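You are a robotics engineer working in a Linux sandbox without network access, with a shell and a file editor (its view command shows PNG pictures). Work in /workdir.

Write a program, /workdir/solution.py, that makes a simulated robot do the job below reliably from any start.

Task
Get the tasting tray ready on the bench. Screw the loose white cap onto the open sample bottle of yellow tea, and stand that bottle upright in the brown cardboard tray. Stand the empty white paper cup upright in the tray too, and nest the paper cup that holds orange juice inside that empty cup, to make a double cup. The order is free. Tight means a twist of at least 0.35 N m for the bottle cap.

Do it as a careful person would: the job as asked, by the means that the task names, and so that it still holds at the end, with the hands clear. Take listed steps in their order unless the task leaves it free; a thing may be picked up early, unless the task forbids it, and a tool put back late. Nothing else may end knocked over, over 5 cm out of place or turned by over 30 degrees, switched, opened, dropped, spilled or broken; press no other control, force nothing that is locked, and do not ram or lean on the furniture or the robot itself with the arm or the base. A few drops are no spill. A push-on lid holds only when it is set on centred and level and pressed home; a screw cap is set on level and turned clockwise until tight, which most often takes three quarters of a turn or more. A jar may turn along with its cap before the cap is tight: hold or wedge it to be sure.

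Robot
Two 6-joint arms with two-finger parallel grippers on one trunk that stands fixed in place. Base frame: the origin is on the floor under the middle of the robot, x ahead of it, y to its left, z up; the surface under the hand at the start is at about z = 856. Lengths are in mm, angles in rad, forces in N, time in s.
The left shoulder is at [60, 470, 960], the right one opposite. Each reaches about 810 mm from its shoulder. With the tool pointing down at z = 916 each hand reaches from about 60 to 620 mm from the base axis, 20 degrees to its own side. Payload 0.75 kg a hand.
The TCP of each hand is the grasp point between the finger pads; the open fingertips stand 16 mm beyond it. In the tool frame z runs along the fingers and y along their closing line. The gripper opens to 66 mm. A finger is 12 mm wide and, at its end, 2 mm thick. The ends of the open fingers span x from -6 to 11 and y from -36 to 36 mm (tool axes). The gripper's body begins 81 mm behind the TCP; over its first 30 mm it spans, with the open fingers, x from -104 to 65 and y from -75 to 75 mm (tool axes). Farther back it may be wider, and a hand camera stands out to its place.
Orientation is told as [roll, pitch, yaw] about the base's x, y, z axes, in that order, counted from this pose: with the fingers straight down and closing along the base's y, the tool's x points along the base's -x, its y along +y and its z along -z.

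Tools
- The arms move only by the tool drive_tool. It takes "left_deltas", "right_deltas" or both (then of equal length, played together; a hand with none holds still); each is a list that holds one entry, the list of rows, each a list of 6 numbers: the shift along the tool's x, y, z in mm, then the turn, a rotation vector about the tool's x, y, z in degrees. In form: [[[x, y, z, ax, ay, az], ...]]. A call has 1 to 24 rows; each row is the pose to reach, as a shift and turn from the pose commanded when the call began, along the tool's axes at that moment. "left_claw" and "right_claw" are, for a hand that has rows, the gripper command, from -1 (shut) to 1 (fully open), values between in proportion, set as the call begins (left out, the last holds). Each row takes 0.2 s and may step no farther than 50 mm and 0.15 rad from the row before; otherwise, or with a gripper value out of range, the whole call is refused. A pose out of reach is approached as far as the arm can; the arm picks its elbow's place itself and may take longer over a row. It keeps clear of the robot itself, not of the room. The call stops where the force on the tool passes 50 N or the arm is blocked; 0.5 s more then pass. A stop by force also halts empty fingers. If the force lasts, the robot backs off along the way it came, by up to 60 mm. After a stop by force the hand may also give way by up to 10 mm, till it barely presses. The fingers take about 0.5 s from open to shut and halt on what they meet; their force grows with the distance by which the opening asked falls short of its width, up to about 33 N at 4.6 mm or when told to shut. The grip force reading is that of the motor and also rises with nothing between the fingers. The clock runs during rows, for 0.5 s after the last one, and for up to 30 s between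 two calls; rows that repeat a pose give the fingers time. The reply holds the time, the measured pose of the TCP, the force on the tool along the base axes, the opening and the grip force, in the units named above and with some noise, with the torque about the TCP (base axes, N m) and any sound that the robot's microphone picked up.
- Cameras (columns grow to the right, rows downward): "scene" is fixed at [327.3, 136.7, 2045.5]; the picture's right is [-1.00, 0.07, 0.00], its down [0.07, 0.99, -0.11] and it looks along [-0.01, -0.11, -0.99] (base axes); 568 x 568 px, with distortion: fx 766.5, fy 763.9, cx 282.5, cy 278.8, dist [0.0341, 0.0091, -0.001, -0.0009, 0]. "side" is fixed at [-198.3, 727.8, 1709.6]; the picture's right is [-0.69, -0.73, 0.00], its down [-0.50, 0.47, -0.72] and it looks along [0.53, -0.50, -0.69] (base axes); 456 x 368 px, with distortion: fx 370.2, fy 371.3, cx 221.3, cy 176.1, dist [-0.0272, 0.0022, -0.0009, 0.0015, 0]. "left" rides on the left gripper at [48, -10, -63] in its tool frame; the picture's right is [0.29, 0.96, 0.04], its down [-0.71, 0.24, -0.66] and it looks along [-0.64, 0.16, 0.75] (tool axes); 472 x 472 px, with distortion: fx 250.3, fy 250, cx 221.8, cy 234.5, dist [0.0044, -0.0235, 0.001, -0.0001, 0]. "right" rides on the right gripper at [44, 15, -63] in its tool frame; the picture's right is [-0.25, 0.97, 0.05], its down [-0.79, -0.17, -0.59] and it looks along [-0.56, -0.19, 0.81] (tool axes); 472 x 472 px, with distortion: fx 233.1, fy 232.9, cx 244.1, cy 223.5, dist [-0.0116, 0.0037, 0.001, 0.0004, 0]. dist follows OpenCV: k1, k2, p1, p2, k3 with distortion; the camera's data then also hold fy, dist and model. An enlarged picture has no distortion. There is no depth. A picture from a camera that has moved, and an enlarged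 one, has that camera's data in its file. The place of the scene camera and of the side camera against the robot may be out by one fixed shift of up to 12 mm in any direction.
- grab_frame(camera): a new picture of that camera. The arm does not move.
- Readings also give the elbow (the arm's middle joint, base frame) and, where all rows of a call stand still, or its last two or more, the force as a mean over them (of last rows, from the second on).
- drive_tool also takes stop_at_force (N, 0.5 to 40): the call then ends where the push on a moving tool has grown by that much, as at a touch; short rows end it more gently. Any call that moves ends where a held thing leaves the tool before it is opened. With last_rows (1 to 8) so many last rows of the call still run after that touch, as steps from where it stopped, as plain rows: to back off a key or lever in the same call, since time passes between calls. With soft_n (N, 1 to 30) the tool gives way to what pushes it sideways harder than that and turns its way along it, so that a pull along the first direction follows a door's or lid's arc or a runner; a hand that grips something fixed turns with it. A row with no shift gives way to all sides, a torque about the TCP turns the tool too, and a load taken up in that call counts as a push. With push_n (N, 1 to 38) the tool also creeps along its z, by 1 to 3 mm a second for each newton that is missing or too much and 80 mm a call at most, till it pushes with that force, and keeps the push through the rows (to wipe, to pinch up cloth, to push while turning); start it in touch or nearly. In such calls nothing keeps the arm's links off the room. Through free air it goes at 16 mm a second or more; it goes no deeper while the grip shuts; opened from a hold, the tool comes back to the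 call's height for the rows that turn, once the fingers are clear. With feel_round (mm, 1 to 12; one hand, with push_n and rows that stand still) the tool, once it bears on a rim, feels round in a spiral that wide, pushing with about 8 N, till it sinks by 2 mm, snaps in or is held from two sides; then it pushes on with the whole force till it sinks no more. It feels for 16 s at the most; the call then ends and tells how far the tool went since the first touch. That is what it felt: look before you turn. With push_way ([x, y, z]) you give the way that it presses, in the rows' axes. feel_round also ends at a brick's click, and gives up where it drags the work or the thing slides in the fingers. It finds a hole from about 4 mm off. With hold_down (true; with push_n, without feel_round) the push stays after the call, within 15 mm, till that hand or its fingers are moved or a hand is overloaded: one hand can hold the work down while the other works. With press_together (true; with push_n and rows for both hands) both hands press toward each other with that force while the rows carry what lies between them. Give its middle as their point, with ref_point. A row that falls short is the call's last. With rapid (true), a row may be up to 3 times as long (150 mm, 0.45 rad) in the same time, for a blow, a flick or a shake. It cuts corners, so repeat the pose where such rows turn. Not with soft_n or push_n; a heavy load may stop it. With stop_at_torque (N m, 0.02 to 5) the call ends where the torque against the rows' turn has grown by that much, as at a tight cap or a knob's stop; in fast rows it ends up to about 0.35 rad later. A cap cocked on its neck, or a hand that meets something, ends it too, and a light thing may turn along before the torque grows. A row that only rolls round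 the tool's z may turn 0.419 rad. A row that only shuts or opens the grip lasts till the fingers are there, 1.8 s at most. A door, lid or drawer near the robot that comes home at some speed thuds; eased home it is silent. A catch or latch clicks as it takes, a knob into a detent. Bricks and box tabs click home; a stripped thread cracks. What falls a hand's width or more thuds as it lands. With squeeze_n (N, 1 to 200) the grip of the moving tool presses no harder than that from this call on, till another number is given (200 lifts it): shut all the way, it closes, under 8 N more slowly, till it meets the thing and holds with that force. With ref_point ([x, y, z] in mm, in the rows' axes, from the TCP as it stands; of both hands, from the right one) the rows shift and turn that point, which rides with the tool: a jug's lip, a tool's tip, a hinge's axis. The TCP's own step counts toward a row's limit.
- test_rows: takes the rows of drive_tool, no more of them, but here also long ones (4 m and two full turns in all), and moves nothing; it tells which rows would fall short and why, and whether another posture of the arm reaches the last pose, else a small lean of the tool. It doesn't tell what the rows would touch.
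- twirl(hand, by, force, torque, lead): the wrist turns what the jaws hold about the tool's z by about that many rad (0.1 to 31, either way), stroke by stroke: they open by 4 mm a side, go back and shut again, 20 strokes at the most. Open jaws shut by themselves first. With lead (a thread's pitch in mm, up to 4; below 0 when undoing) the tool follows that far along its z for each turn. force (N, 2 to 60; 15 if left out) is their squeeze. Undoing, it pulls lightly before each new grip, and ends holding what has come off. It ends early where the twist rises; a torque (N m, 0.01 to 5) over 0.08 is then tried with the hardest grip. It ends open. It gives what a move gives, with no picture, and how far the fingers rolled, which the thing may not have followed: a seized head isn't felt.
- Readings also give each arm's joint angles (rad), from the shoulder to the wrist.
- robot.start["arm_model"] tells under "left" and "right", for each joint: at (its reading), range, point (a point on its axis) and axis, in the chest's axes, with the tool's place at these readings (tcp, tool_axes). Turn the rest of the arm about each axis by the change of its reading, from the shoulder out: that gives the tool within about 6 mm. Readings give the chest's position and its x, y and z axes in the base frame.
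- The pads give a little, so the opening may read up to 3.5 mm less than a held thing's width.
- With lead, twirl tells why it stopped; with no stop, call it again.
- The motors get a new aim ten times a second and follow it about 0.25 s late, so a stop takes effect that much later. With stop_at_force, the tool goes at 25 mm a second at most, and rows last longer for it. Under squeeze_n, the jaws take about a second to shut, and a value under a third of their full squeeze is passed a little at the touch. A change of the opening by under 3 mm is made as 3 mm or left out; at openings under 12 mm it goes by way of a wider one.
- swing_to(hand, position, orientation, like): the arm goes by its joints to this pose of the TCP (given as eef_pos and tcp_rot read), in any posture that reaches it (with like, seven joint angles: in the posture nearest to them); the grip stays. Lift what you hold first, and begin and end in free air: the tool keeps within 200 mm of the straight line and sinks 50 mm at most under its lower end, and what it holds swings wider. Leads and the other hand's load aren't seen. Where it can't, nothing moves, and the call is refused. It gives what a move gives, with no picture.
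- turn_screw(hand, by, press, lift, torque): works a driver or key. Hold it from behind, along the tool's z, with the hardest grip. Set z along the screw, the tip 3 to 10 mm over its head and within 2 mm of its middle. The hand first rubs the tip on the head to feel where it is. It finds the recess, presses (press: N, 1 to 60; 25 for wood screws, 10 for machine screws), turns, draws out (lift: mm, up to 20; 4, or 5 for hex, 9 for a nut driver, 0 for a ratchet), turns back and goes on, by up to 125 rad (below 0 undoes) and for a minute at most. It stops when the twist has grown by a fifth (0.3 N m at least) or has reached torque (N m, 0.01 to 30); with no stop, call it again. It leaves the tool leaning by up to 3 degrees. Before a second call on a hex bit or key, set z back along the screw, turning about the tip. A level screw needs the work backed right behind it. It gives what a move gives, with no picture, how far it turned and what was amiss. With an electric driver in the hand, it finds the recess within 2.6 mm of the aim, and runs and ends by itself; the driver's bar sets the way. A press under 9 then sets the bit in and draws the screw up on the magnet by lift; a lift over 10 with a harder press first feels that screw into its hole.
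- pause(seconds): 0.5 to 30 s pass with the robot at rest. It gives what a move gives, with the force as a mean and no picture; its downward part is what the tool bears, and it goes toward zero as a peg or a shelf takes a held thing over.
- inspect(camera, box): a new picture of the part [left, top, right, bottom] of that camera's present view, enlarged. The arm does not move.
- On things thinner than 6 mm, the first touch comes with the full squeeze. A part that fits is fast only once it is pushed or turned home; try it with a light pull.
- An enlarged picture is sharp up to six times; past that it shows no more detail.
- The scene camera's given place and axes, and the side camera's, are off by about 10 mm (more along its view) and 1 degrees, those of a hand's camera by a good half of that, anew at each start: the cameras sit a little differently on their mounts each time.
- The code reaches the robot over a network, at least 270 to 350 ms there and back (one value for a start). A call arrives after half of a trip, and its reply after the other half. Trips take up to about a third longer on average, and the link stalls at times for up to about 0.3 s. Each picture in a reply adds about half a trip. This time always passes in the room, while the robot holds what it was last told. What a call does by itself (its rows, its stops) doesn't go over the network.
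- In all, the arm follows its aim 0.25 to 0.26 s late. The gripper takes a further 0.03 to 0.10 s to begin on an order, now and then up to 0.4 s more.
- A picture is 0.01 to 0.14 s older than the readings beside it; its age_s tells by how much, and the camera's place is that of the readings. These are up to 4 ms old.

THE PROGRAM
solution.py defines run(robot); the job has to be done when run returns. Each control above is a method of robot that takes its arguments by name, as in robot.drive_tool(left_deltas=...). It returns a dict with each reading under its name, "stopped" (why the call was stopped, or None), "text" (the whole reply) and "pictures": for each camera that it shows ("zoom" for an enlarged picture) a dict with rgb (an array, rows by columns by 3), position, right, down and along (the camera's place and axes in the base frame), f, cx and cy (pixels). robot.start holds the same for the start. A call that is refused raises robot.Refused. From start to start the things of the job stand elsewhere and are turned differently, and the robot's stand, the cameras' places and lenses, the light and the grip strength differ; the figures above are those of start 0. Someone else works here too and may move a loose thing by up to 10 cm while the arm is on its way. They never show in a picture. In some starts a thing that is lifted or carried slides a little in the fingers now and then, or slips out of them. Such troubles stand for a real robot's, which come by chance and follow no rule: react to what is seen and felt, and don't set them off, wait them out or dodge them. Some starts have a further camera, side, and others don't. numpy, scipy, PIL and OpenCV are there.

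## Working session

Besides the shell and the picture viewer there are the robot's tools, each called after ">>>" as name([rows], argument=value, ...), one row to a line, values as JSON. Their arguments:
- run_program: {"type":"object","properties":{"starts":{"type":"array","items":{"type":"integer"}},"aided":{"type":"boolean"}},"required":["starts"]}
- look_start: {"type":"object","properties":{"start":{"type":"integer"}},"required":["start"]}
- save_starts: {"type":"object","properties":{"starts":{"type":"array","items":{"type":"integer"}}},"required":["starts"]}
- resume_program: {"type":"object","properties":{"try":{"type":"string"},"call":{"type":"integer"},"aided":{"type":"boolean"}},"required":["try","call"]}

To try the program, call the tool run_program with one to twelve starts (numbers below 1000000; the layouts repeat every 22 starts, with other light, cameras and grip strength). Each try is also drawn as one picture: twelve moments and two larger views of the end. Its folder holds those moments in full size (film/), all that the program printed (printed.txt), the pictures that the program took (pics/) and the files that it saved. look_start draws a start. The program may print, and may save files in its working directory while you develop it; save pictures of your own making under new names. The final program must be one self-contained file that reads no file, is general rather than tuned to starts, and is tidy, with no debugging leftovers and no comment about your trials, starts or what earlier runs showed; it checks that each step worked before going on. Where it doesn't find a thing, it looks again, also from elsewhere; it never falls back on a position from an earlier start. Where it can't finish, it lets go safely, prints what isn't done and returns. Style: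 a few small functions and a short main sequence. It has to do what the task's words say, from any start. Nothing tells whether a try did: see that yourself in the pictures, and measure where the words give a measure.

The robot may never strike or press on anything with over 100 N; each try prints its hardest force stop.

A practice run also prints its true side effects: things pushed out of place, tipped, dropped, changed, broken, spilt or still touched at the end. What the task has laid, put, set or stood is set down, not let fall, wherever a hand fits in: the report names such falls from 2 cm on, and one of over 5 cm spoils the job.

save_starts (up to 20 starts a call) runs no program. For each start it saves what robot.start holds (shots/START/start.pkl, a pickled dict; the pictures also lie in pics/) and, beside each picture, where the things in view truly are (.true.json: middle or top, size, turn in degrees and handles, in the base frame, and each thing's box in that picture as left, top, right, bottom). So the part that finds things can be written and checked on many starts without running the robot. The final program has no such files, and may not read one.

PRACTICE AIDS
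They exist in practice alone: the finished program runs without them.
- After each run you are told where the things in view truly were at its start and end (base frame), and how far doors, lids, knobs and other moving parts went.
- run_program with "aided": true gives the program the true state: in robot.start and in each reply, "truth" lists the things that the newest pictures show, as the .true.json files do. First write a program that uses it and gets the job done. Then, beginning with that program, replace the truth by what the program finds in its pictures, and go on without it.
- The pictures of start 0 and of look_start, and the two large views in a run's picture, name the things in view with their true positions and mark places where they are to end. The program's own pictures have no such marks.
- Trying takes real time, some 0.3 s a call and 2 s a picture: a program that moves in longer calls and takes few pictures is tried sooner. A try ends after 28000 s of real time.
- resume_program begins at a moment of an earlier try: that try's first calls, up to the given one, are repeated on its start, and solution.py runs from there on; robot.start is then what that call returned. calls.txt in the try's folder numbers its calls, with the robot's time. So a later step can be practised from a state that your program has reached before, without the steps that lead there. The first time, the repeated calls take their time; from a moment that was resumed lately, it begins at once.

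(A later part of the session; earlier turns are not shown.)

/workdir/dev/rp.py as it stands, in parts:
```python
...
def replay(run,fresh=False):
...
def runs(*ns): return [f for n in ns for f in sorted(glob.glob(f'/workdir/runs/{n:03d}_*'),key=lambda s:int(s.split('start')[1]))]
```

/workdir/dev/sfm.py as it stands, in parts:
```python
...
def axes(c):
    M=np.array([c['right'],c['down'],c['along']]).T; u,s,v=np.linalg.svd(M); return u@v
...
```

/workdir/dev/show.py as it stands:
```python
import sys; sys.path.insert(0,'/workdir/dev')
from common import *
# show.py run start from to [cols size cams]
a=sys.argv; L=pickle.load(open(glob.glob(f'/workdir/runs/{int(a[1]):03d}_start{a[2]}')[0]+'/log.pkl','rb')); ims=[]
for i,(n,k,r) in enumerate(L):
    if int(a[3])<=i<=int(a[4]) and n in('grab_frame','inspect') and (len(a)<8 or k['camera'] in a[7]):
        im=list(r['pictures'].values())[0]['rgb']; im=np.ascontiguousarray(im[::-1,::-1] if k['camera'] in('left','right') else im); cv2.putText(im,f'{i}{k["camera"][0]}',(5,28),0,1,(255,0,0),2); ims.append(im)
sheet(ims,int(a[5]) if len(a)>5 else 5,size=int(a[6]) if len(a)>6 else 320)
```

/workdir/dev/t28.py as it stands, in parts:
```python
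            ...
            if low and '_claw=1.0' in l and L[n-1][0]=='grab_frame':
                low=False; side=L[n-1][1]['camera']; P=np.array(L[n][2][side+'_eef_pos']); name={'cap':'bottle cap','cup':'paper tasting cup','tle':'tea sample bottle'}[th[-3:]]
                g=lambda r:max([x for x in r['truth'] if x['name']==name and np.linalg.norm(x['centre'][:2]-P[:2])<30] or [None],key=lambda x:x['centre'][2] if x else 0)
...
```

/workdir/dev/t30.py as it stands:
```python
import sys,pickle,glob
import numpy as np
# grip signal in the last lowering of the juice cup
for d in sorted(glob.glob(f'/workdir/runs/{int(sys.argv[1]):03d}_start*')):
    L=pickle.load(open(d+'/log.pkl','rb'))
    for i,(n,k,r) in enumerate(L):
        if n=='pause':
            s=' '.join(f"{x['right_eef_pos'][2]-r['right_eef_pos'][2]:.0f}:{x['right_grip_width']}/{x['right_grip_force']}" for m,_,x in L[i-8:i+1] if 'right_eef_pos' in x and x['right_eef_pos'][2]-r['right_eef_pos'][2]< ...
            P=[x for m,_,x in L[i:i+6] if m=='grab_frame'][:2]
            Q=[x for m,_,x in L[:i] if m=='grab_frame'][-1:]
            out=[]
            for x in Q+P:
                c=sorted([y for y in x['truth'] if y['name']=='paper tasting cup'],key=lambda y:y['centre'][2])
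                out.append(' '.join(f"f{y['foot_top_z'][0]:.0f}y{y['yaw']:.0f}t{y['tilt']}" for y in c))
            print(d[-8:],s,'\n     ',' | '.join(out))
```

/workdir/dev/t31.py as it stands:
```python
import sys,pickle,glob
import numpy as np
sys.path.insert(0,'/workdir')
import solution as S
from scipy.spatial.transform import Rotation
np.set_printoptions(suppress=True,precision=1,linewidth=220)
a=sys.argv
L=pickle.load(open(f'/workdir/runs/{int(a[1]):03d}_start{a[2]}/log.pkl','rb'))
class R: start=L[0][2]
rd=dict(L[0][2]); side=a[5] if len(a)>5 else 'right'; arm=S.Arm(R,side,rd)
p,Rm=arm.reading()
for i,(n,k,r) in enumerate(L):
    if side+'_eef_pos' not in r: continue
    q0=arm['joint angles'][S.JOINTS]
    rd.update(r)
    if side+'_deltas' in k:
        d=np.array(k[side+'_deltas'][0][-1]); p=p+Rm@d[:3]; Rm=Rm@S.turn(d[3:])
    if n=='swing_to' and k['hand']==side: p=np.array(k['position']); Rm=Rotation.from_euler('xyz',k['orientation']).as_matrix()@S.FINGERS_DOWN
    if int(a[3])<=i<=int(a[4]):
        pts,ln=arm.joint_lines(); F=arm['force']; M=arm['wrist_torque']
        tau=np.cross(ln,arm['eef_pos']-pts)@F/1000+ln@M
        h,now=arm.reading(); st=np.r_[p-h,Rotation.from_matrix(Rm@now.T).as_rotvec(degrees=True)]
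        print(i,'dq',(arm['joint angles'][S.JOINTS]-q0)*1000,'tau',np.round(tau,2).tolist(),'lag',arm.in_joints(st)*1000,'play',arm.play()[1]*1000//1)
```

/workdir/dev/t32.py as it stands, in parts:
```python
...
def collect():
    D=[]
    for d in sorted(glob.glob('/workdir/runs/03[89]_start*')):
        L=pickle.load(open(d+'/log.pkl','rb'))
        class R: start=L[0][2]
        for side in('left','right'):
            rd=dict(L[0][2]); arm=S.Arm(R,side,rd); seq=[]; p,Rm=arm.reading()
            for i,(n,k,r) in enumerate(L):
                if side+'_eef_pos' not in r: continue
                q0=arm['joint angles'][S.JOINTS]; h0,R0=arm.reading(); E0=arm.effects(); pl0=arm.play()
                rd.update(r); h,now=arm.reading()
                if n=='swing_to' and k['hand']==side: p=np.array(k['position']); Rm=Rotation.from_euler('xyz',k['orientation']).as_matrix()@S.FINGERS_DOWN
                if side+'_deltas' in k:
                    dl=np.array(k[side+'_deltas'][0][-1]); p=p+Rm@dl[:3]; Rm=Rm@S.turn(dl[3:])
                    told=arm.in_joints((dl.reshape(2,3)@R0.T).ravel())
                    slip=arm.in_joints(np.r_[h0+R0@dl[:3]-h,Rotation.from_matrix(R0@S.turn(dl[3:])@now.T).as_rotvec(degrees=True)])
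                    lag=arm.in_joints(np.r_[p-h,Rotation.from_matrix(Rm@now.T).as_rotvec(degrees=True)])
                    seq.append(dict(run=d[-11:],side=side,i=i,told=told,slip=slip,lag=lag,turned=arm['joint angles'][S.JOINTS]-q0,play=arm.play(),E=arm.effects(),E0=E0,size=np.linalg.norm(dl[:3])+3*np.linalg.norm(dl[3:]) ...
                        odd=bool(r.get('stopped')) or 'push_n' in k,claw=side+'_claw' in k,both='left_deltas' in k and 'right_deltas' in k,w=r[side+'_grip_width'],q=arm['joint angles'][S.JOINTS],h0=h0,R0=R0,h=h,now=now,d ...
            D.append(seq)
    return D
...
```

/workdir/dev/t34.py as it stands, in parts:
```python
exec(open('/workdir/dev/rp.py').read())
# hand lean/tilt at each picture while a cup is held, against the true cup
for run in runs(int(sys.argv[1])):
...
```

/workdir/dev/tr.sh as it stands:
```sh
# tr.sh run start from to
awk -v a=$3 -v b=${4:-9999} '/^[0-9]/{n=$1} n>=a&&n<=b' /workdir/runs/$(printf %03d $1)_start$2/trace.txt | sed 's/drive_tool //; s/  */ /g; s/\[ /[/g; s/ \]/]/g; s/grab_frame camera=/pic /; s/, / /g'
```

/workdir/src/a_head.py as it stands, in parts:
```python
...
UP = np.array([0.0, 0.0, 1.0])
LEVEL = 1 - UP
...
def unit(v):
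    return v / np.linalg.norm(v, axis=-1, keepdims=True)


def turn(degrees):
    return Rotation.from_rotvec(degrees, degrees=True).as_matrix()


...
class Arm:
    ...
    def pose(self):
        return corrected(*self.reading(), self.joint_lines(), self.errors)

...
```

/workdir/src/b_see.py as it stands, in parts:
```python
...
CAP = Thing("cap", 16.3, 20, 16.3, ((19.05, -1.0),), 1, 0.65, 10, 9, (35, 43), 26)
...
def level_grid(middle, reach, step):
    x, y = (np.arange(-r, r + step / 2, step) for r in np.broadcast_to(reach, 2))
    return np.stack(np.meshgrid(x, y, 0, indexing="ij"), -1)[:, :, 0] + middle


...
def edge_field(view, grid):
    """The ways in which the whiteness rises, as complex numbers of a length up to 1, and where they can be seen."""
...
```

```bash
cd /workdir; python dev/sum.py 41 101 102 103 111 | cut -c1-900; cd dev; python t30.py 41; grep -c . ../runs/041_start101/trace.txt; grep -h "left the tool" ../runs/0[2-4]*/trace.txt | wc -l;  grep -l "left the tool" ../runs/0[2-4]*/trace.txt
```

```text
041_start101 |0 look_around |33 pick empty cup |53 lower |61 pick juice cup v0.5@80 |81 lower |96 pick bottle !!111:stopped in row 9 (left hand): the held thing left the tool; the commanded pose is now the measured one **111 the left hand was held up (stopped in row 9 (left hand): the held thing left the tool; the commanded pose is now the measured one)** |116 look_around bottle^90@118 TRAY[463, 88, 893]-16.0@118 **149 the bottle was not found** |151 look_around **184 the bottle was not found** |188 look_around **221 its cap is not tight** |227 look_around **260 its cap is not tight** |266 look_around **299 its cap is not tight** |305 look_around
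041_start102 |0 look_around |33 pick empty cup |52 lower |59 pick juice cup |77 lower |92 pick bottle |111 lower |118 pick cap |140 steady bottle |152 seat_cap felt [2.1, -1.4, -7.2] cap^20@169 |169 screw_down stop8 t0.29 t0.42 t0.45 t0.56 |194 leave_bottle |199 pick capped bottle !!215:heard: thud !!215:stopped in row 8 (left hand): the held thing left the tool; the commanded pose is now the measured one **215 the left hand was held up (stopped in row 8 (left hand): the held thing left the tool; the commanded pose is now the measured one)** |220 look_around bottle^90@222 cap^90@225 **253 the capped bottle was not found** |255 look_around **288 the capped bottle was not found** |294 look_around
041_start103 |0 look_around |33 pick empty cup |52 lower |67 pick juice cup |85 lower cup^8@99 cup^8@99 |106 pick cap cup^82@109 cup^83@109 TRAY[467, -18, 885]9.0@109 |123 lower |131 pick bottle |151 lower |159 pick cap |181 steady bottle |195 seat_cap v0.52@199 felt [-2.4, 4.1, -10.0] |213 screw_down stop23 t0.09 t0.1 t0.14 t0.24 t0.67 |232 leave_bottle |237 pick capped bottle |256 lower |269 look_around **302 the empty cup was not found** |304 look_around **337 the empty cup was not found** |343 look_around **376 the empty cup was not found** |382 look_around **415 the capped bottle was not found** |421 look_around **454 the capped bottle was not found** |460 look_around
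041_start111 |0 look_around |33 pick empty cup |49 lower |61 pick juice cup |79 lower TRAY[452, 52, 885]10.0@88 |95 pick bottle |111 lower |119 pick cap |135 steady bottle |148 seat_cap felt [1.0, -1.6, -6.0] cap^17@164 |164 screw_down stop6 cap^10@166 !!167:heard: thud **171 the cap is not in the left hand** |177 leave_bottle |182 look_around cap^180@184 **215 the bottle was not found** |219 look_around |252 pick double cup TRAY[452, 52, 886]10.0@264 |273 lower **287 the bottle was not found** |289 look_around **322 its cap is not tight** |328 look_around **361 its cap is not tight** |367 look_around **400 its cap is not tight** |406 look_around
start100 48:51.0/3.6 47:51.0/3.6 22:51.0/3.6 7:51.0/3.0 1:51.0/3.4 0:51.0/3.2 
      f871y-141t0 f966y-58t1 | f871y-138t0 f897y-58t1 | f871y-138t0 f896y-59t1
start101 48:48.5/4.1 22:48.5/4.0 8:48.5/4.1 3:48.3/3.8 1:48.3/3.9 0:48.8/5.5 
      f868y165t0 f964y-130t3 | f867y166t1 f891y-129t2 | f868y166t0 f893y-129t0
start102 46:45.9/3.0 44:45.9/2.9 24:45.9/3.2 3:45.9/2.9 0:45.9/2.5 0:45.9/2.7 
      f869y-21t0 f963y-108t2 | f868y-22t0 f892y-108t2 | f869y-25t0 f893y-106t0
start103 16:46.5/3.4 12:46.5/3.2 -2:49.0/7.3 -4:51.3/7.4 -2:51.1/6.1 3:48.1/3.3 1:46.5/3.0 0:46.5/3.5 0:46.5/3.3 
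      f862y104t0 f961y2t0 | f859y107t8 f883y-1t8 | f860y98t4 f885y-6t4
start104 18:51.9/2.7 11:51.9/3.5 -0:51.9/2.6 -1:51.9/3.3 -0:51.9/3.3 -0:52.1/3.3 4:52.2/3.2 0:51.9/3.1 0:51.9/3.1 
      f871y-160t0 f971y-6t3 | f870y-159t1 f896y-6t2 | f871y-159t0 f895y-5t1
start105 51:50.8/3.3 20:50.8/3.9 18:50.8/3.5 7:50.8/3.0 2:50.8/3.6 1:50.8/3.9 0:50.8/3.8 
      f872y25t0 f970y-109t3 | f872y23t1 f897y-109t2 | f872y22t0 f896y-110t0
start106 47:45.5/3.2 46:45.5/2.8 25:45.5/3.2 3:45.5/3.1 3:45.5/3.4 3:45.5/2.9 0:45.5/3.2 0:45.5/2.8 
      f863y-25t0 f964y130t0 | f863y-26t0 f887y130t1 | f863y-29t0 f888y131t0
start107 50:41.5/3.7 18:41.5/4.0 17:41.5/3.6 10:41.5/3.6 -2:41.5/4.4 -2:41.5/4.2 -1:41.5/3.5 0:41.5/4.0 0:41.5/3.4 
      f873y-94t0 f972y66t1 | f873y-95t0 f899y66t1 | f873y-94t0 f897y65t0
start108 50:48.0/4.0 19:48.0/4.4 10:48.0/4.3 -2:48.0/4.6 -4:48.8/7.5 0:48.0/4.1 0:48.0/3.7 
      f859y143t0 f950y1t4 | f859y148t1 f884y0t2 | f859y149t0 f884y0t0
start109 47:50.5/5.8 18:50.5/5.3 6:50.5/5.6 0:50.5/5.2 0:50.5/4.9 
      f861y174t0 f959y-66t1 | f861y173t0 f887y-66t1 | f861y170t0 f885y-66t0
start110 49:47.7/3.6 21:47.7/3.5 6:47.7/4.1 0:47.7/2.9 0:47.7/3.2 
      f861y81t0 f957y53t0 | f861y80t0 f886y53t1 | f860y78t0 f885y53t0
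start111 48:50.1/3.8 21:50.1/3.2 4:50.4/4.4 -2:50.1/4.0 -2:50.1/3.6 0:49.9/2.8 0:49.9/3.2 
      f860y128t0 f954y24t5 | f860y80t0 f889y29t1 | f860y79t0 f884y30t0
start111 33:53.4/5.3 19:53.4/5.5 7:53.4/5.8 0:53.4/5.3 0:53.4/4.9 
      f943y107t2 f968y58t2 | f859y105t4 f884y56t4 | f860y108t0 f885y58t0
534
12
../runs/021_start24/trace.txt
../runs/027_start41/trace.txt
../runs/028_start41/trace.txt
../runs/033_start49/trace.txt
../runs/038_start66/trace.txt
../runs/041_start101/trace.txt
../runs/041_start102/trace.txt
```

```bash
cd /workdir && sh dev/tr.sh 41 101 104 112 | grep -v "move err\|nudge err" | cut -c1-170; echo; sh dev/tr.sh 41 102 208 216 | grep -v "move err\|nudge err"| cut -c1-170; echo; n=$(grep "left the tool" runs/038_start66/trace.txt | head -1| cut -d' ' -f1); sh dev/tr.sh 38 66 $((n-6)) $n | grep -v "move err\|nudge err"| cut -c1-170;  n=$(grep "left the tool" runs/021_start24/trace.txt | head -1| cut -d' ' -f1); sh dev/tr.sh 21 24 $((n-6)) $n | grep -v "move err\|nudge err"| cut -c1-170; grep meeting runs/041_start101/trace.txt
```

```text
104 191.5 left 3x[4.3 -0.5 14.7 0.5 0.5 0.] -> [464.1 294.3 951.2] F[1.4 -1.7 6.5] Tz0.04 w65.9 g0.1
105 193.1 left 3x[2.4 -0.8 7.6 0.3 0.3 0.4] -> [462.9 294.4 943.2] F[2.1 -2.3 6.6] Tz0.04 w65.9 g0.0
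106 pic left
107 195.9 squeeze_n=26 left 4x[0. 0. 0. 0. 0. 0.] left_claw=-1.0 -> [463.3 294.5 941.0] F[-1.6 -0.7 4.8] Tz0.01 w51.1 g24.1
108 pic left
 # offset [-0.7 -0.1 -2.]
109 198.2 left 4x[-14.6 3.4 -45.9 -0.1 -2.3 -0.2] -> [464.1 294.7 965.8] F[1.2 0.7 -12.5] Tz-0.04 w51.1 g24.2
110 pic left
 T bottle [462 296 962] yaw -61.0 tilt 1 foot 888.0
 # == travel
111 202.8 left 9x[-14.3 4.9 -63.2 0. 0. 0.] -> [464.2 295.5 1036.7] F[1.0 0.9 0.1] Tz-0.02 w0.0 g0.3 !! stopped in row 9 (left hand): the held thing left the tool; the co
 # TROUBLE the left hand was held up (stopped in row 9 (left hand): the held thing left the tool; the commanded pose is now the measured one)
 # == clear_hands
112 204.3 left 1x[0. 0. 0. 0. 0. 0.] left_claw=1.0 -> [464.3 295.5 1036.7] F[-0.8 0.6 -1.0] Tz-0.04 w65.7 g0.0
 # == travel

208 363.1 left 2x[-0.7 1. 0.5 -0.1 -0.7 -0.] -> [355.9 130.8 950.9] F[-1.9 -3.1 6.2] Tz-0.04 w66.0 g0.0
209 364.3 left 2x[-5. 1. -2.3 -0.1 0.7 -0.] -> [356.9 132.3 951.7] F[-9.3 9.3 -1.7] Tz0.03 w66.0 g0.0
210 pic left
211 366.8 squeeze_n=26 left 4x[0. 0. 0. 0. 0. 0.] left_claw=-1.0 -> [357.3 132.3 951.8] F[-8.0 8.2 0.1] Tz-0.02 w52.2 g23.7
212 pic left
 T bottle [358 128 938] yaw -81.0 tilt 0 foot 864.0
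 T cap [358 128 1006] yaw 40.0 tilt 0 foot 998.0
 # offset [-0. -1.1 -0.5]
213 368.9 left 4x[-29.4 -0.8 -34. -0. -1.7 -0.1] -> [358.7 133.0 975.7] F[1.0 -1.9 -14.2] Tz-0.01 w52.2 g24.4
214 pic left
 T bottle [359 129 962] yaw -81.0 tilt 1 foot 888.0
 T cap [360 128 1030] yaw 41.0 tilt 1 foot 1021.0
 # == travel
215 372.3 left 9x[-41. -1.7 -50.4 0.1 0. 0.1] -> [358.8 132.7 1045.0] F[-0.2 1.2 0.7] Tz0.06 w8.0 g0.0 !! heard: thud !! stopped in row 8 (left hand): the held thing left
 # TROUBLE the left hand was held up (stopped in row 8 (left hand): the held thing left the tool; the commanded pose is now the measured one)
 # == clear_hands
216 373.8 left 1x[0. 0. 0. 0. 0. 0.] left_claw=1.0 -> [359.7 132.4 1045.4] F[3.1 -2.2 1.5] Tz-0.01 w65.8 g0.0
 # == travel

105 189.7 left 2x[0.8 -0.3 -0.2 -0. 0.3 -0.] -> [490.3 262.3 940.8] F[-8.0 5.0 -0.2] Tz0.01 w65.9 g0.0
106 pic left
107 192.5 squeeze_n=26 left 4x[0. 0. 0. 0. 0. 0.] left_claw=-1.0 -> [489.9 262.8 940.6] F[-7.9 4.8 -0.4] Tz0.02 w49.7 g24.2
108 pic left
 # offset [-0.4 -0. -0.5]
109 194.7 left 4x[-13.6 -2.2 -47.1 0.1 -2.1 0.1] -> [488.7 262.0 967.2] F[1.6 0.0 -12.8] Tz0.03 w49.7 g23.2
110 pic left
 T bottle [490 263 956] yaw -98.0 tilt 1 foot 882.0
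 # == travel
111 198.1 left 8x[-16.1 -2.6 -57.8 0. 0. 0.] -> [488.8 261.8 1030.0] F[7.9 -2.4 5.8] Tz-0.05 w1.1 g0.1 !! stopped in row 7 (left hand): the held thing left the tool; the 
 # TROUBLE the left hand was held up (stopped in row 7 (left hand): the held thing left the tool; the commanded pose is now the measured one)
 # == clear_hands
211 351.0 left 3x[8.8 0.1 13.2 0. 0. 0.] -> [372.7 190.7 974.6] F[-0.1 -1.7 8.1] Tz-0.01 w65.9 g0.0
212 352.5 left 3x[4.3 0.8 6.1 0. 0. 0.] -> [373.8 190.8 967.7] F[1.0 -2.4 7.6] Tz0.01 w65.9 g0.0
213 pic left
214 355.0 squeeze_n=20 left 4x[0. 0. 0. 0. 0. 0.] left_claw=-1.0 -> [373.6 191.0 966.8] F[-1.6 -0.6 3.9] Tz0.07 w54.7 g17.8
215 pic left
 # offset [0.2 -0. -0.6]
216 357.1 left 4x[-17.2 0.7 -24.6 0. 0. 0.] -> [370.9 193.7 973.3] F[0.7 -1.6 -14.0] Tz-0.04 w54.7 g17.6
217 359.6 left 2x[-14.3 2.6 -18.5 -0.4 3.5 -0.1] -> [375.0 192.0 1009.3] F[-1.2 1.0 -2.3] Tz0.03 w36.4 g19.7 !! stopped in row 2 (left hand): the held thing left the tool
   # meeting [320. 130. 864.] 1.2
```

```bash
cd /workdir && sh dev/tr.sh 41 103 88 99 | cut -c1-150; python dev/t31.py 41 103 85 98 | cut -c1-170 | sed 's/tau.*lag/lag/'; echo; sh dev/tr.sh 41 111 157 171 | grep -v "move err" | cut -c1-260; python dev/show.py 41 111 158 170 5 320
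```

```text
88 145.2 right 2x[-1.1 2.2 -8.8 0.4 -3.1 -0.6] -> [424.0 -44.0 1011.5] F[17.1 18.4 4.5] Tz0.0 w46.5 g3.4
 # move err [0.4 -0.3 6.] q [0. 1. -0.]
 # nudge err [0.4 -0.3 0.] q [0. 1. -0.]
89 147.2 right 6x[23.9 -1.4 53.6 -0.4 2.8 0.5] -> [425.0 -39.4 975.6] F[3.5 3.8 6.7] Tz0.02 w46.5 g4.0
 # move err [0.8 4.6 -2.] q [0.1 0.9 -0.]
90 148.4 right 2x[0.3 -3.3 -4.8 0. 1.1 0.1] -> [424.0 -44.8 973.4] F[-11.5 -13.0 -4.9] Tz-0.06 w46.5 g3.4
 # nudge err [-0.1 -1. -2.1] q [0.1 1. -0.]
91 149.7 right 2x[-3.3 3. -10.4 0.3 -3.7 -0.2] -> [424.6 -43.3 969.4] F[17.0 17.9 1.7] Tz0.01 w46.5 g3.2
 # move err [0.3 0.7 5.8] q [0. 0.9 -0.]
 # nudge err [0.3 0.7 0.] q [0. 0.9 -0.]
92 151.8 right 4x[16.4 -1.8 32.6 0.1 2.6 0.5] -> [424.6 -41.9 955.3] F[-0.7 -0.2 3.1] Tz-0.02 w49.0 g7.3
 # move err [0.1 2.3 -2.3] q [0.1 0.9 -0.]
93 153.1 right 2x[-2.9 -1.8 -5.6 -0.1 0.5 0.1] -> [422.1 -44.5 953.6] F[-14.5 -15.3 -4.5] Tz-0.04 w51.3 g7.4
94 154.3 right 2x[-3.1 -1.5 -3. -0. -0.2 -0.] -> [424.0 -45.9 955.5] F[-4.6 -5.9 -1.3] Tz0.03 w51.1 g6.1
95 156.0 right 2x[-2.1 3.2 -1.1 0.7 -0.3 -0.4] -> [425.2 -44.4 960.5] F[-12.7 -15.4 -4.3] Tz0.01 w48.1 g3.3
96 157.3 right 2x[6.4 -1.4 5.4 -0.6 0.7 0.4] -> [424.3 -43.4 958.7] F[3.8 5.7 5.8] Tz0.04 w46.5 g3.0
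97 158.5 right 2x[0.5 -0.1 1. -0. -0.1 0.] -> [424.2 -43.8 957.5] F[3.4 4.8 6.7] Tz0.0 w46.5 g3.5
 # nudge err [-0.1 0.2 -0.1] q [0. 0.9 0.]
98 169.3 pause seconds=10
99 pic right
 T cup [429 -38 897] yaw 107.0 tilt 8 foot 859.0
 T cup [427 -41 922] yaw -1.0 tilt 8 foot 883.0
85 dq [ 149.  132. -188.  -79.   43.  175.] lag [  4.   16.4 -21.6  -2.5   6.4   6.9] play 22.0
86 dq [  0.   9.  10.  14. -14.   0.] lag [ 2.5  9.6  1.3 -4.6  0.9  6.2] play 22.0
87 dq [-4.  2.  0.  4. 20. -2.] lag [ -0.2   8.7 -17.4  -6.    8.4   0.8] play 22.0
88 dq [  4.  -7.  37. -16. -51.   0.] lag [  2.8 -30.9   8.1  -1.6 -11.4   0. ] play 22.0
89 dq [  0.  33.  68.  16. -96.  -1.] lag [ 0.7  6.5 12.  -2.8 -9.  -3.3] play 22.0
90 dq [-6. -2.  0.  2. 24. -6.] lag [-0.4  7.5 -8.8 -3.5  4.8 -1.4] play 22.0
91 dq [  4.  -7.  36. -11. -55.   4.] lag [  3.4 -34.4  18.7  -4.2 -18.4   5.3] play 22.0
92 dq [  2.  14.  25.   4. -39.   3.] lag [ 1.4  9.3 10.2 -5.4 -5.1  3.6] play 22.0
93 dq [ 0.  0. -2.  1. 23.  0.] lag [-3.6  7.5 -9.6 -2.3  1.7 -0.3] play 22.0
94 dq [-6.  0. -9.  2. 10.  0.] lag [ -2.4   7.6 -15.2  -2.5   2.1  -4.4] play 22.0
95 dq [  7.   0. -14. -23.  11.  12.] lag [ 3.7  8.7 -7.  -4.9 -6.7  2.4] play 22.0
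96 dq [ -3.   0.   6.  18. -11.  -7.] lag [-1.6  8.4  9.2 -1.2 -8.4 -5. ] play 22.0
97 dq [ 0.  0.  5.  0. -5.  0.] lag [ -1.2   8.8   8.8  -1.4 -10.   -4.5] play 22.0
98 dq [0. 0. 0. 0. 0. 0.] lag [-1.3  8.9  8.2 -1.4 -9.6 -4.6] play 22.0

157 274.4 left 3x[-4.6 3.1 2. 1.2 1.8 0.5] -> [307.9 152.3 1034.0] F[12.7 -14.1 6.2] Tz-0.01 w37.7 g25.4
 # nudge err [0.5 -0.1 0.] q [0.1 1.5 2.6]
158 276.1 left 4x[1.4 -2.2 26.2 -1.3 -2.2 -0.7] -> [308.1 151.4 1021.9] F[1.9 -1.7 6.9] Tz-0.04 w37.7 g25.2
159 277.4 left 2x[0.2 0.1 -5.2 -0.1 -0.1 0.] -> [307.3 152.5 1021.9] F[-9.4 11.0 -5.9] Tz0.0 w37.7 g24.9
 # nudge err [-0.1 0.1 -1.6] q [0.1 1.5 2.6]
160 pic left
 T cap [309 150 1012] yaw 99.0 tilt 0 foot 1003.0
161 280.4 push_n=6 left 8x[0. 0. 0. 0. 0. 0.] -> [307.9 151.3 1019.8] F[1.5 -1.6 10.3] Tz-0.03 w37.7 g25.2
162 pic left
 T cap [310 149 1010] yaw 99.0 tilt 1 foot 1001.0
 # sunk [-0.5 1.2 0.7]
163 297.2 push_n=6 feel_round=4 left 8x[0. 0. 0. 0. 0. 0.] -> [308.9 149.8 1013.5] F[-3.9 4.2 -0.8] Tz0.02 w38.0 g25.5 !! the left tool went since the first touch: [1.0 -1.6 -6.0] !! stopped in row 8 (left hand): it sank and bears again or is held from two sid
164 pic left
 T bottle [310 151 929] yaw 129.0 tilt 1 foot 855.0
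 T cap [311 147 1005] yaw 100.0 tilt 17 foot 990.0
 # sunk [-1.5 3.1 6.5]
 # == screw_down
165 299.8 push_n=4 stop_at_torque=0.4 left 24x[0. 0. 0. 0. 0. 299.9] -> [310.5 148.9 1011.3] F[-1.9 0.2 -1.7] Tz-0.02 w38.2 g26.2 !! stopped in row 6 (left hand): the torque grew by the amount asked; the commanded pose is now the measured one STOP stopped in r
166 pic left
 T bottle [312 150 929] yaw 129.0 tilt 2 foot 855.0
 T cap [314 148 1004] yaw 56.0 tilt 10 foot 991.0
167 301.6 left 1x[0. 0. 0. 0. 0. 0.] left_claw=1.0 -> [311.5 149.6 1011.6] F[0.0 0.2 -0.8] Tz-0.02 w66.0 g0.0 !! heard: thud
168 303.1 left 3x[0. 0. 0. 0. 0. -49.3] -> [311.1 150.0 1011.6] F[0.0 1.0 0.0] Tz-0.05 w66.0 g0.0
169 304.7 left 3x[-6.6 5. 6.6 -1. -1.8 -0.] -> [307.1 154.1 1005.9] F[5.6 -4.9 3.9] Tz-0.02 w66.0 g0.0
170 306.1 left 2x[3.3 -2.3 -5.4 -0.2 1.2 -0.] -> [306.7 153.1 1007.9] F[-7.3 7.9 -7.7] Tz0.04 w66.0 g0.1
 # nudge err [-0.6 0.3 0.] q [0. 1.4 2.6]
171 308.7 squeeze_n=26 left 4x[0. 0. 0. 0. 0. 0.] left_claw=-1.0 -> [308.6 154.5 1008.5] F[-2.5 3.1 -0.5] Tz-0.07 w33.4 g28.4
 # TROUBLE the cap is not in the left hand
 # == clear_hands
```

View /workdir/dev/v.png

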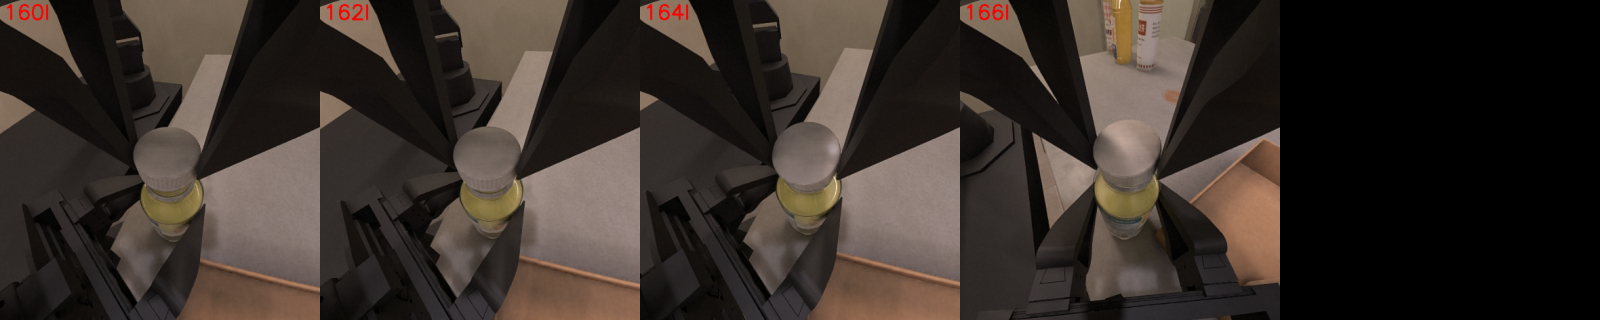

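```bash
cd /workdir && cat > dev/t37.py <<'E'
exec(open('/workdir/dev/rp.py').read())
import re
out=[]
for run in runs(*map(int,sys.argv[1:])):
    L,arms,V=replay(run); left=arms[0]
    push=[i for i,(n,k,r) in enumerate(L) if k.get('push_n')==6]
    if not push: continue
    def T(v):
        left.readings=v.rd; p,R=left.pose()
        c=min([x for x in v.truth if x['name']=='bottle cap'],key=lambda x:np.linalg.norm(x['centre']-p)); b=[x for x in v.truth if x['name']=='tea sample bottle']
        return p,R,c,b[0] if b else None
    before=[v for v in V if v.arm is left and v.n<push[0]]; after=[v for v in V if v.arm is left and v.n>push[0]]
    p,R,c,b=T(before[-1]); seq=' '.join(f"{T(v)[0][2]-p[2]:.0f}t{T(v)[2]['tilt']}" for v in after[:len(push)])
    last=max(i for i,(n,k,r) in enumerate(L) if k.get('left_deltas')==[[[0,0,0,0,0,2.5]]*2] or k.get('push_n')==4); e=T([v for v in after if v.n>last][0])
    print(run[-12:],'cap-bottle(tool)',(R.T@np.subtract(c['centre'],b['centre']))[:2],'base',np.subtract(c['centre'],b['centre'])[:2],'hand lean',np.degrees(R[2,:2]),'t',c['tilt'],b['tilt'],'|',seq,'| end %.1f'%(e[0][2]-p[2]),e[3] and e[2]['centre'][2]-e[3]['centre'][2],e[2]['tilt'])
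    out.append((run,before[-3:],after[:len(push)]))
E
python dev/t37.py 38 39 41
```

```text
/038_start66 cap-bottle(tool) [0.5 0.2] base [ 0. -1.] hand lean [-0.3  0.1] t 1 0 | -2t0 -13t0 | end -15.7 68.0 0
/038_start68 cap-bottle(tool) [-0.1  0.1] base [0. 0.] hand lean [-0.1  0.1] t 1 0 | -14t0 | end -17.0 69.0 1
/038_start69 cap-bottle(tool) [-1.4  1.1] base [-1.  0.] hand lean [-0.8  0.1] t 1 0 | -12t0 | end -15.8 68.0 1
/038_start72 cap-bottle(tool) [-1.7  1.4] base [-1.  0.] hand lean [-0.9  0.3] t 2 0 | -14t1 | end -17.0 68.0 0
/038_start73 cap-bottle(tool) [-0.7  0.7] base [0. 0.] hand lean [-0.5  0.5] t 1 0 | -14t0 | end -10.8 68.0 0
/038_start74 cap-bottle(tool) [-0.6  0.3] base [0. 0.] hand lean [-0.4  0.2] t 1 0 | -13t0 | end -12.5 69.0 0
/038_start76 cap-bottle(tool) [-2.5  1. ] base [0. 1.] hand lean [-1.   0.7] t 1 0 | -5t2 -14t1 | end -16.3 68.0 1
/038_start79 cap-bottle(tool) [-0.3  0.6] base [ 0. -1.] hand lean [-0.8  0.3] t 1 0 | -5t0 -15t2 | end -17.0 68.0 1
/038_start81 cap-bottle(tool) [-2.5 -0.3] base [0. 2.] hand lean [-0.4  0.3] t 1 0 | -11t0 | end -13.8 68.0 0
/038_start82 cap-bottle(tool) [-1.5  1.8] base [-1.  0.] hand lean [-0.9  0.5] t 1 0 | -5t0 -12t13 | end -17.4 68.0 1
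/038_start85 cap-bottle(tool) [-0.7  0.3] base [0. 0.] hand lean [-0.5  0.2] t 1 0 | -12t0 | end -15.3 68.0 0
/038_start87 cap-bottle(tool) [-0.4 -0.7] base [1. 0.] hand lean [-0.4  0.2] t 1 0 | -5t0 -15t1 | end -17.7 68.0 1
/039_start68 cap-bottle(tool) [0.3 0.5] base [-1.  0.] hand lean [ 0.4 -0.3] t 0 0 | -14t1 | end -13.7 68.0 1
/039_start79 cap-bottle(tool) [-2.5  1.4] base [-1.  1.] hand lean [-0.9  0.4] t 1 0 | -17t0 | end -19.1 69.0 1
/039_start80 cap-bottle(tool) [-0.7  0.2] base [0. 0.] hand lean [-0.5  0.1] t 1 0 | -5t5 -11t19 | end -11.7 68.0 0
/039_start82 cap-bottle(tool) [1.1 0.9] base [ 0. -2.] hand lean [-0.6  0.4] t 1 0 | -1t0 -11t0 | end -14.0 69.0 2
/039_start83 cap-bottle(tool) [-2.3  0.2] base [0. 1.] hand lean [-0.9  0.3] t 0 0 | -15t1 | end -17.6 69.0 0
/039_start84 cap-bottle(tool) [1.5 0.3] base [ 0. -1.] hand lean [ 0.4 -0.1] t 0 0 | -15t1 | end -17.5 68.0 1
/039_start85 cap-bottle(tool) [-0.  -1.2] base [0. 1.] hand lean [ 0.6 -0.6] t 1 0 | -5t3 -14t4 | end -17.8 68.0 1
/039_start87 cap-bottle(tool) [-1.6  0.5] base [0. 1.] hand lean [-0.4  0.5] t 1 0 | -13t0 | end -15.8 69.0 0
041_start100 cap-bottle(tool) [-1.4 -0.1] base [0. 1.] hand lean [-0.3 -0. ] t 0 0 | -1t1 -11t1 | end -14.6 68.0 1
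041_start102 cap-bottle(tool) [2.4 0.8] base [ 0. -3.] hand lean [-0.3  0.2] t 2 0 | -1t1 -9t20 | end -15.2 68.0 1
041_start103 cap-bottle(tool) [ 3.3 -1.8] base [ 3. -3.] hand lean [-0.4 -0. ] t 0 0 | 0t0 -10t1 | end -15.7 69.0 1
041_start104 cap-bottle(tool) [0.5 1.2] base [-1.  0.] hand lean [0.5 0.2] t 1 0 | -3t2 -13t0 | end -12.1 68.0 1
041_start105 cap-bottle(tool) [1.4 0.8] base [ 0. -2.] hand lean [-0.4  0.3] t 0 0 | -6t14 -10t22 | end -11.3 68.0 1
041_start106 cap-bottle(tool) [-1.   0.1] base [0. 0.] hand lean [-0.7  0.1] t 1 0 | -13t0 | end -16.0 69.0 0
041_start107 cap-bottle(tool) [-0.6  1.3] base [ 0. -1.] hand lean [-1.1  0.6] t 1 0 | -2t0 -10t10 | end -15.2 68.0 0
041_start108 cap-bottle(tool) [-2.7  0.6] base [-1.  2.] hand lean [-0.4  0.2] t 1 0 | -4t1 -13t1 | end -16.3 68.0 1
041_start109 cap-bottle(tool) [-0.8 -0.7] base [0. 1.] hand lean [ 0.1 -0.3] t 0 0 | -15t1 | end -18.0 68.0 1
041_start110 cap-bottle(tool) [-0.9  0.6] base [0. 0.] hand lean [-0.6  0.4] t 1 0 | -12t1 | end -12.3 68.0 0
041_start111 cap-bottle(tool) [0.8 0.4] base [ 0. -1.] hand lean [-0.1  0.2] t 0 0 | -2t1 -8t17 | end -10.1 75.0 10
```

```bash
cd /workdir && for d in runs/03[89]_* runs/041_*; do echo -n "${d:5} "; grep "push_n=4" $d/trace.txt | sed -E 's/.*-> \[[^,]*, [^,]*, ([0-9.]*)\].* Tz([-0-9.]*) w([0-9.]*) g[0-9.]*( !! stopped in row ([0-9]*))?.*/\1 r\5/' | tr '\n' ' '; grep "sunk" $d/trace.txt | tail -1; done; sh dev/tr.sh 41 102 169 194 | grep -v " err" | cut -c1-130
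```

```text
038_start66 1007.5 r24    # sunk [-0.4 -0.9 11.4]
038_start68 1017.6 r24    # sunk [-0.8  0.6 11.4]
038_start69 1002.3 r24    # sunk [ 0.1 -0.6 10. ]
038_start72 1005.2 r24    # sunk [-1.1  1.5  9.6]
038_start73 1016.4 r23    # sunk [-1.5  1.  12.2]
038_start74 1007.2 r24    # sunk [-0.9  0.7 11.7]
038_start76 1013.2 r24    # sunk [-2.4  1.3 10.3]
038_start79 1011.0 r23    # sunk [-0.3 -2.6 11.4]
038_start81 1009.7 r23    # sunk [-0.5  1.  10. ]
038_start82 1021.9 r 1016.1 r23    # sunk [ 1.2 -0.1  8.2]
038_start85 1019.3 r23    # sunk [-0.1 -0.1 10.1]
038_start87 1005.8 r24    # sunk [-1.9 -0.6 10.6]
039_start68 1017.9 r24    # sunk [ 0.3  0.3 11. ]
039_start79 1011.0 r23    # sunk [-1.1  0.9 12. ]
039_start80 1020.8 r 1017.5 r24    # sunk [-1.   1.4 10.4]
039_start82 1017.9 r23    # sunk [-0.3 -3.1 10.6]
039_start83 1016.8 r24    # sunk [-0.  -0.1 11.4]
039_start84 1010.2 r23    # sunk [ 0.5 -0.8 11.3]
039_start85 1022.6 r 1015.9 r23    # sunk [-3.   1.2  9.6]
039_start87 1008.5 r24    # sunk [-1.5  0.5  9.5]
041_start100 1019.6 r24    # sunk [ 2.2 -0.6  9.5]
041_start101 041_start102 1021.9 r 1023.4 r8    # sunk [-1.7  1.8  6.1]
041_start103 1011.7 r23    # sunk [ 1.9 -5.3  7.4]
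041_start104 1014.6 r23    # sunk [-4.2  1.1 11.5]
041_start105 1021.4 r4 1013.3 r 1017.4 r14    # sunk [-3.6  1.7  8.7]
041_start106 1010.0 r23    # sunk [-0.8  0.2 10.7]
041_start107 1022.7 r 1017.5 r24    # sunk [-1.7  0.2  9.3]
041_start108 1005.4 r23    # sunk [-0.1  0.2 10.9]
041_start109 1006.8 r24    # sunk [ 0.5  0.1 10.5]
041_start110 1006.5 r24    # sunk [-0.5  1.3 11.3]
041_start111 1011.3 r6    # sunk [-1.5  3.1  6.5]
169 pic left
 T bottle [359 137 938] yaw -61.0 tilt 0 foot 864.0
 T cap [360 134 1013] yaw 49.0 tilt 20 foot 995.0
 # sunk [-1.7 1.8 6.1]
 # == screw_down
170 297.9 push_n=4 stop_at_torque=0.4 left 24x[0. 0. 0. 0. 0. 299.3] -> [356.8 133.2 1021.9] F[-1.3 0.6 7.7] Tz0.07 w38.6 g28.1
171 pic left
 T bottle [361 134 938] yaw -66.0 tilt 1 foot 864.0
 T cap [360 133 1007] yaw 121.0 tilt 1 foot 998.0
172 299.6 left 1x[0. 0. 0. 0. 0. 0.] left_claw=1.0 -> [356.3 134.0 1019.7] F[2.9 -4.0 6.7] Tz0.02 w65.6 g0.1
173 303.2 left 14x[0. 0. 0. 0. 0. -299.9] -> [357.0 134.3 1017.1] F[-4.2 2.8 0.0] Tz-0.04 w65.6 g0.0
174 304.4 left 2x[-2.4 1.1 -4.1 -0.4 -0.7 -0.] -> [354.2 137.2 1018.0] F[-10.4 10.7 -6.7] Tz-0.02 w65.6 g0.1
175 305.7 left 2x[0.9 -1. -3. 0.2 0.3 -0.] -> [353.8 136.9 1019.5] F[-8.3 8.3 -5.4] Tz0.04 w65.6 g0.0
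176 306.9 left 2x[0.4 -1.5 -1.6 0.1 0.3 0.] -> [356.2 137.2 1023.5] F[-10.3 10.4 -6.0] Tz0.04 w65.6 g0.1
177 309.3 squeeze_n=26 left 4x[0. 0. 0. 0. 0. 0.] left_claw=-1.0 -> [356.2 137.2 1023.5] F[-8.9 10.0 0.6] Tz0.03 w38.4 g26.0
178 311.9 push_n=4 stop_at_torque=0.4 left 24x[0. 0. 0. 0. 0. 299.7] -> [356.7 134.1 1023.4] F[-0.5 1.2 0.6] Tz-0.29 w38.1 g24.6 !
179 pic left
 T bottle [353 131 938] yaw -77.0 tilt 1 foot 864.0
 T cap [353 132 1006] yaw 47.0 tilt 1 foot 998.0
180 313.6 left 1x[0. 0. 0. 0. 0. 0.] left_claw=1.0 -> [356.6 133.6 1023.5] F[6.4 -7.1 5.4] Tz-0.07 w66.0 g0.1
181 315.2 left 4x[0. 0. 0. 0. 0. -83.9] -> [356.8 133.8 1022.9] F[0.7 -1.6 0.3] Tz0.03 w66.0 g0.0
182 316.4 left 2x[-5.8 0.5 4.7 -0.7 -1.2 0.] -> [355.9 137.9 1018.9] F[5.4 -7.0 4.0] Tz0.04 w66.0 g0.1
183 317.6 left 2x[4.5 0.7 -5.7 0.5 0.8 0.] -> [355.7 137.4 1020.3] F[-6.8 7.7 -6.9] Tz-0.02 w66.0 g0.0
184 320.1 squeeze_n=26 left 4x[0. 0. 0. 0. 0. 0.] left_claw=-1.0 -> [352.9 135.0 1020.7] F[-9.1 7.9 -3.0] Tz-0.05 w38.2 g25.4
185 321.3 left 2x[0. 0. 0. 0. 0. 2.5] -> [352.7 135.1 1020.7] F[-14.8 11.9 -7.2] Tz0.29 w38.2 g25.0
186 322.5 left 2x[0. 0. 0. 0. 0. 2.5] -> [352.7 135.1 1020.7] F[-14.6 13.0 -7.0] Tz0.42 w38.2 g24.8
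187 323.8 left 2x[0. 0. 0. 0. 0. 2.5] -> [353.3 135.1 1020.7] F[-3.6 1.9 0.1] Tz0.45 w38.1 g25.0
188 325.0 left 2x[0. 0. 0. 0. 0. 2.5] -> [353.1 134.5 1020.8] F[-5.8 3.9 -0.6] Tz0.56 w38.1 g25.0
189 pic left
 T bottle [356 128 938] yaw -80.0 tilt 1 foot 864.0
 T cap [356 130 1006] yaw 40.0 tilt 1 foot 998.0
 # == clear_hands
190 326.8 left 1x[0. 0. 0. 0. 0. 0.] left_claw=1.0 -> [353.6 134.5 1022.6] F[-7.5 8.7 -7.1] Tz0.05 w66.0 g0.0
 # == travel
191 328.6 left 5x[1.3 1.7 -59.7 1.5 1.8 0.1] -> [354.3 136.3 1074.5] F[-1.8 1.9 -8.5] Tz0.03 w66.0 g0.0
192 333.9 left 22x[-223.2 65.7 -38.1 -6.4 -1.9 119.7] -> [279.1 357.0 1103.5] F[9.6 -6.7 6.9] Tz0.03 w66.0 g0.1
193 335.2 left 2x[-1.4 -2.9 1.8 2.7 -2.2 0.5] -> [278.1 355.6 1101.0] F[10.5 -6.8 7.2] Tz0.03 w66.0 g0.1
194 336.2 right 1x[0. 0. 0. 0. 0. 0.] right_claw=1.0 -> [343.5 142.4 955.3] F[-1.0 -2.8 -1.5] Tz-0.03 w66.0 g0.1
 # == leave_bottle
```

```bash
cd /workdir && cat > dev/t38.py <<'E'
exec(open('/workdir/dev/rp.py').read())
def cap_tilt(view,place,axes):
    top=place+(CAP.ahead+CAP.hold-CAP.height)*axes[:,2]
    flat=level_grid(0,27,0.5); res=[]
    for a in range(-28,29,4):
        best=0
        for dz in (-2,0,2):
            grid=flat@turn(a*axes[:,1]).T+top+dz*UP
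            f,seen=edge_field(view,grid)
            out=level_grid(0,22,0.5)@[1,1j,0]; band=np.exp(-0.5*((np.abs(out)-19.05)/0.5)**2); pat=band/band.sum()*np.exp(2j*np.angle(out))
            g=lambda i,k: cv2.filter2D(np.float32(i),-1,np.float32(k),borderType=cv2.BORDER_CONSTANT)
            best=max(best,(g((f**2).real,pat.real)+g((f**2).imag,pat.imag))[44:-44,44:-44].max())
        res.append((best,a))
    return max(res),res[7][0]
for run in runs(*map(int,sys.argv[1:])):
    L,arms,V=replay(run); left=arms[0]
    push=[i for i,(n,k,r) in enumerate(L) if k.get('push_n')==6]
    if not push: continue
    S=[np.array(l.split('[')[1].split(']')[0].split(),float) for l in open(run+'/trace.txt') if '# sunk' in l]
    vs=[v for v in V if v.arm is left and v.n<push[0]][-1:]+[v for v in V if v.arm is left and v.n>push[0]][:len(push)]
    P=[];s=''
    for v in vs:
        left.readings=v.rd; p,R=left.pose(); P.append(p)
        c=min([x for x in v.truth if x['name']=='bottle cap'],key=lambda x:np.linalg.norm(x['centre']-p)); (b,a),z=cap_tilt(v,p,R)
        s+=f" t{c['tilt']}:{a}({b:.2f})"
    aim=P[1]+S[0]; r=unit((aim-left.shoulder)*LEVEL); B=np.array([r,np.cross(UP,r)])
    print(run[-3:],' '.join(str(B@(p-aim)) for p in P),'Fz',vs[0].rd['left_force'][2],s)
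E
python dev/t38.py 38 39 41
```

```text
t66 [0.6 0.2] [1.3 0.2] [-0.5  0.8] Fz 6.2  t1:-4(0.43) t0:-4(0.42) t0:-4(0.49)
t68 [0.1 0.2] [1.  0.1] Fz 7.6  t1:-8(0.40) t0:-4(0.42)
t69 [-0.7  0.1] [-0.5  0.4] Fz 4.6  t1:-4(0.36) t0:0(0.39)
t72 [-0.2 -0.7] [ 1.8 -0.5] Fz -7.6  t2:-4(0.42) t1:0(0.39)
t73 [0. 0.] [1.8 0.2] Fz -6.2  t1:-4(0.28) t0:-8(0.30)
t74 [-0.3 -0.2] [1.1 0. ] Fz -7.5  t1:-8(0.34) t0:-4(0.36)
t76 [-0.2 -0.3] [2. 0.] [2.5 1.2] Fz -8.3  t1:-8(0.44) t2:-8(0.47) t1:-4(0.50)
t79 [-0.7  0.1] [1.2 1. ] [-1.9  1.8] Fz -6.7  t1:-28(0.36) t0:-4(0.36) t2:-4(0.39)
t81 [-0.1  0.1] [ 1.  -0.5] Fz -7.6  t1:0(0.29) t0:0(0.32)
t82 [-0.4 -0.3] [ 0.9 -0.2] [-0.9 -0.8] Fz -8.1  t1:-24(0.42) t0:-4(0.40) t13:-16(0.55)
t85 [0.5 0.1] [0.  0.1] Fz 1.2  t1:-4(0.35) t0:-4(0.38)
t87 [0.2 0.2] [ 2.2 -0.2] [0.8 1.8] Fz -6.6  t1:-20(0.28) t0:-20(0.28) t1:0(0.28)
t68 [ 0.3 -0.6] [-0.  -0.4] Fz 7.6  t0:-4(0.42) t1:-4(0.41)
t79 [-0.  0.] [1.4 0.3] Fz -7.6  t1:-28(0.32) t0:-4(0.36)
t80 [-0.  -0.5] [ 1.7 -1. ] [ 1.8 -0.3] Fz -4.4  t1:-4(0.38) t5:-12(0.43) t19:-20(0.50)
t82 [-0.  -0.5] [ 1.2 -0.5] [-2.2  2.2] Fz -7.0  t1:-4(0.41) t0:-4(0.43) t0:-4(0.45)
t83 [-0.   0.2] [-0.1  0.1] Fz 6.4  t0:-4(0.37) t1:-4(0.37)
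t84 [ 0.1 -0.5] [-0.9  0.3] Fz 4.9  t0:-4(0.37) t1:-4(0.36)
t85 [-0.1  0.5] [-1.   0.5] [3.  1.1] Fz 6.7  t1:-4(0.33) t3:0(0.35) t4:4(0.34)
t87 [-0.3  0.3] [1.3 0.8] Fz -6.9  t1:-20(0.27) t0:0(0.28)
100 [-0.  -0.1] [-0.6 -0.2] [-1.7 -1.6] Fz 2.6  t0:-28(0.40) t1:-28(0.41) t1:-4(0.43)
102 [-0.2  0.1] [ 0.2 -0.6] [ 2.5 -0. ] Fz 6.4  t2:4(0.41) t1:4(0.41) t20:-16(0.54)
103 [0.1 1.4] [-0.5  1.4] [-4.9  2.9] Fz 17.9  t0:0(0.40) t0:0(0.40) t1:0(0.39)
104 [ 0.2 -0.3] [-0.8 -0.2] [3.5 2.4] Fz 3.1  t1:-24(0.44) t2:-24(0.45) t0:-20(0.45)
105 [-0.4 -0.3] [ 1.9 -0.2] [3.6 1.7] Fz -8.5  t0:-4(0.34) t14:-20(0.35) t22:-28(0.39)
106 [-0.  0.] [0.7 0.4] Fz -6.7  t1:-4(0.36) t0:-4(0.34)
107 [ 0.  -0.4] [ 1.6 -0.1] [1.4 0.9] Fz -8.5  t1:-4(0.39) t0:-4(0.38) t10:-16(0.40)
108 [-0.3  0.4] [0.2 0.7] [ 0.2 -0.2] Fz 5.8  t1:0(0.43) t1:0(0.45) t1:-4(0.49)
109 [-0.3  0. ] [-0.2 -0.4] Fz 4.0  t0:-28(0.41) t1:-4(0.38)
110 [0.3 0.3] [ 1.4 -0.3] Fz -7.7  t1:-28(0.39) t1:-4(0.43)
111 [-0.1 -0.1] [ 1.3 -0.3] [ 3.4 -0.7] Fz -5.9  t0:0(0.38) t1:-4(0.41) t17:-24(0.46)
```

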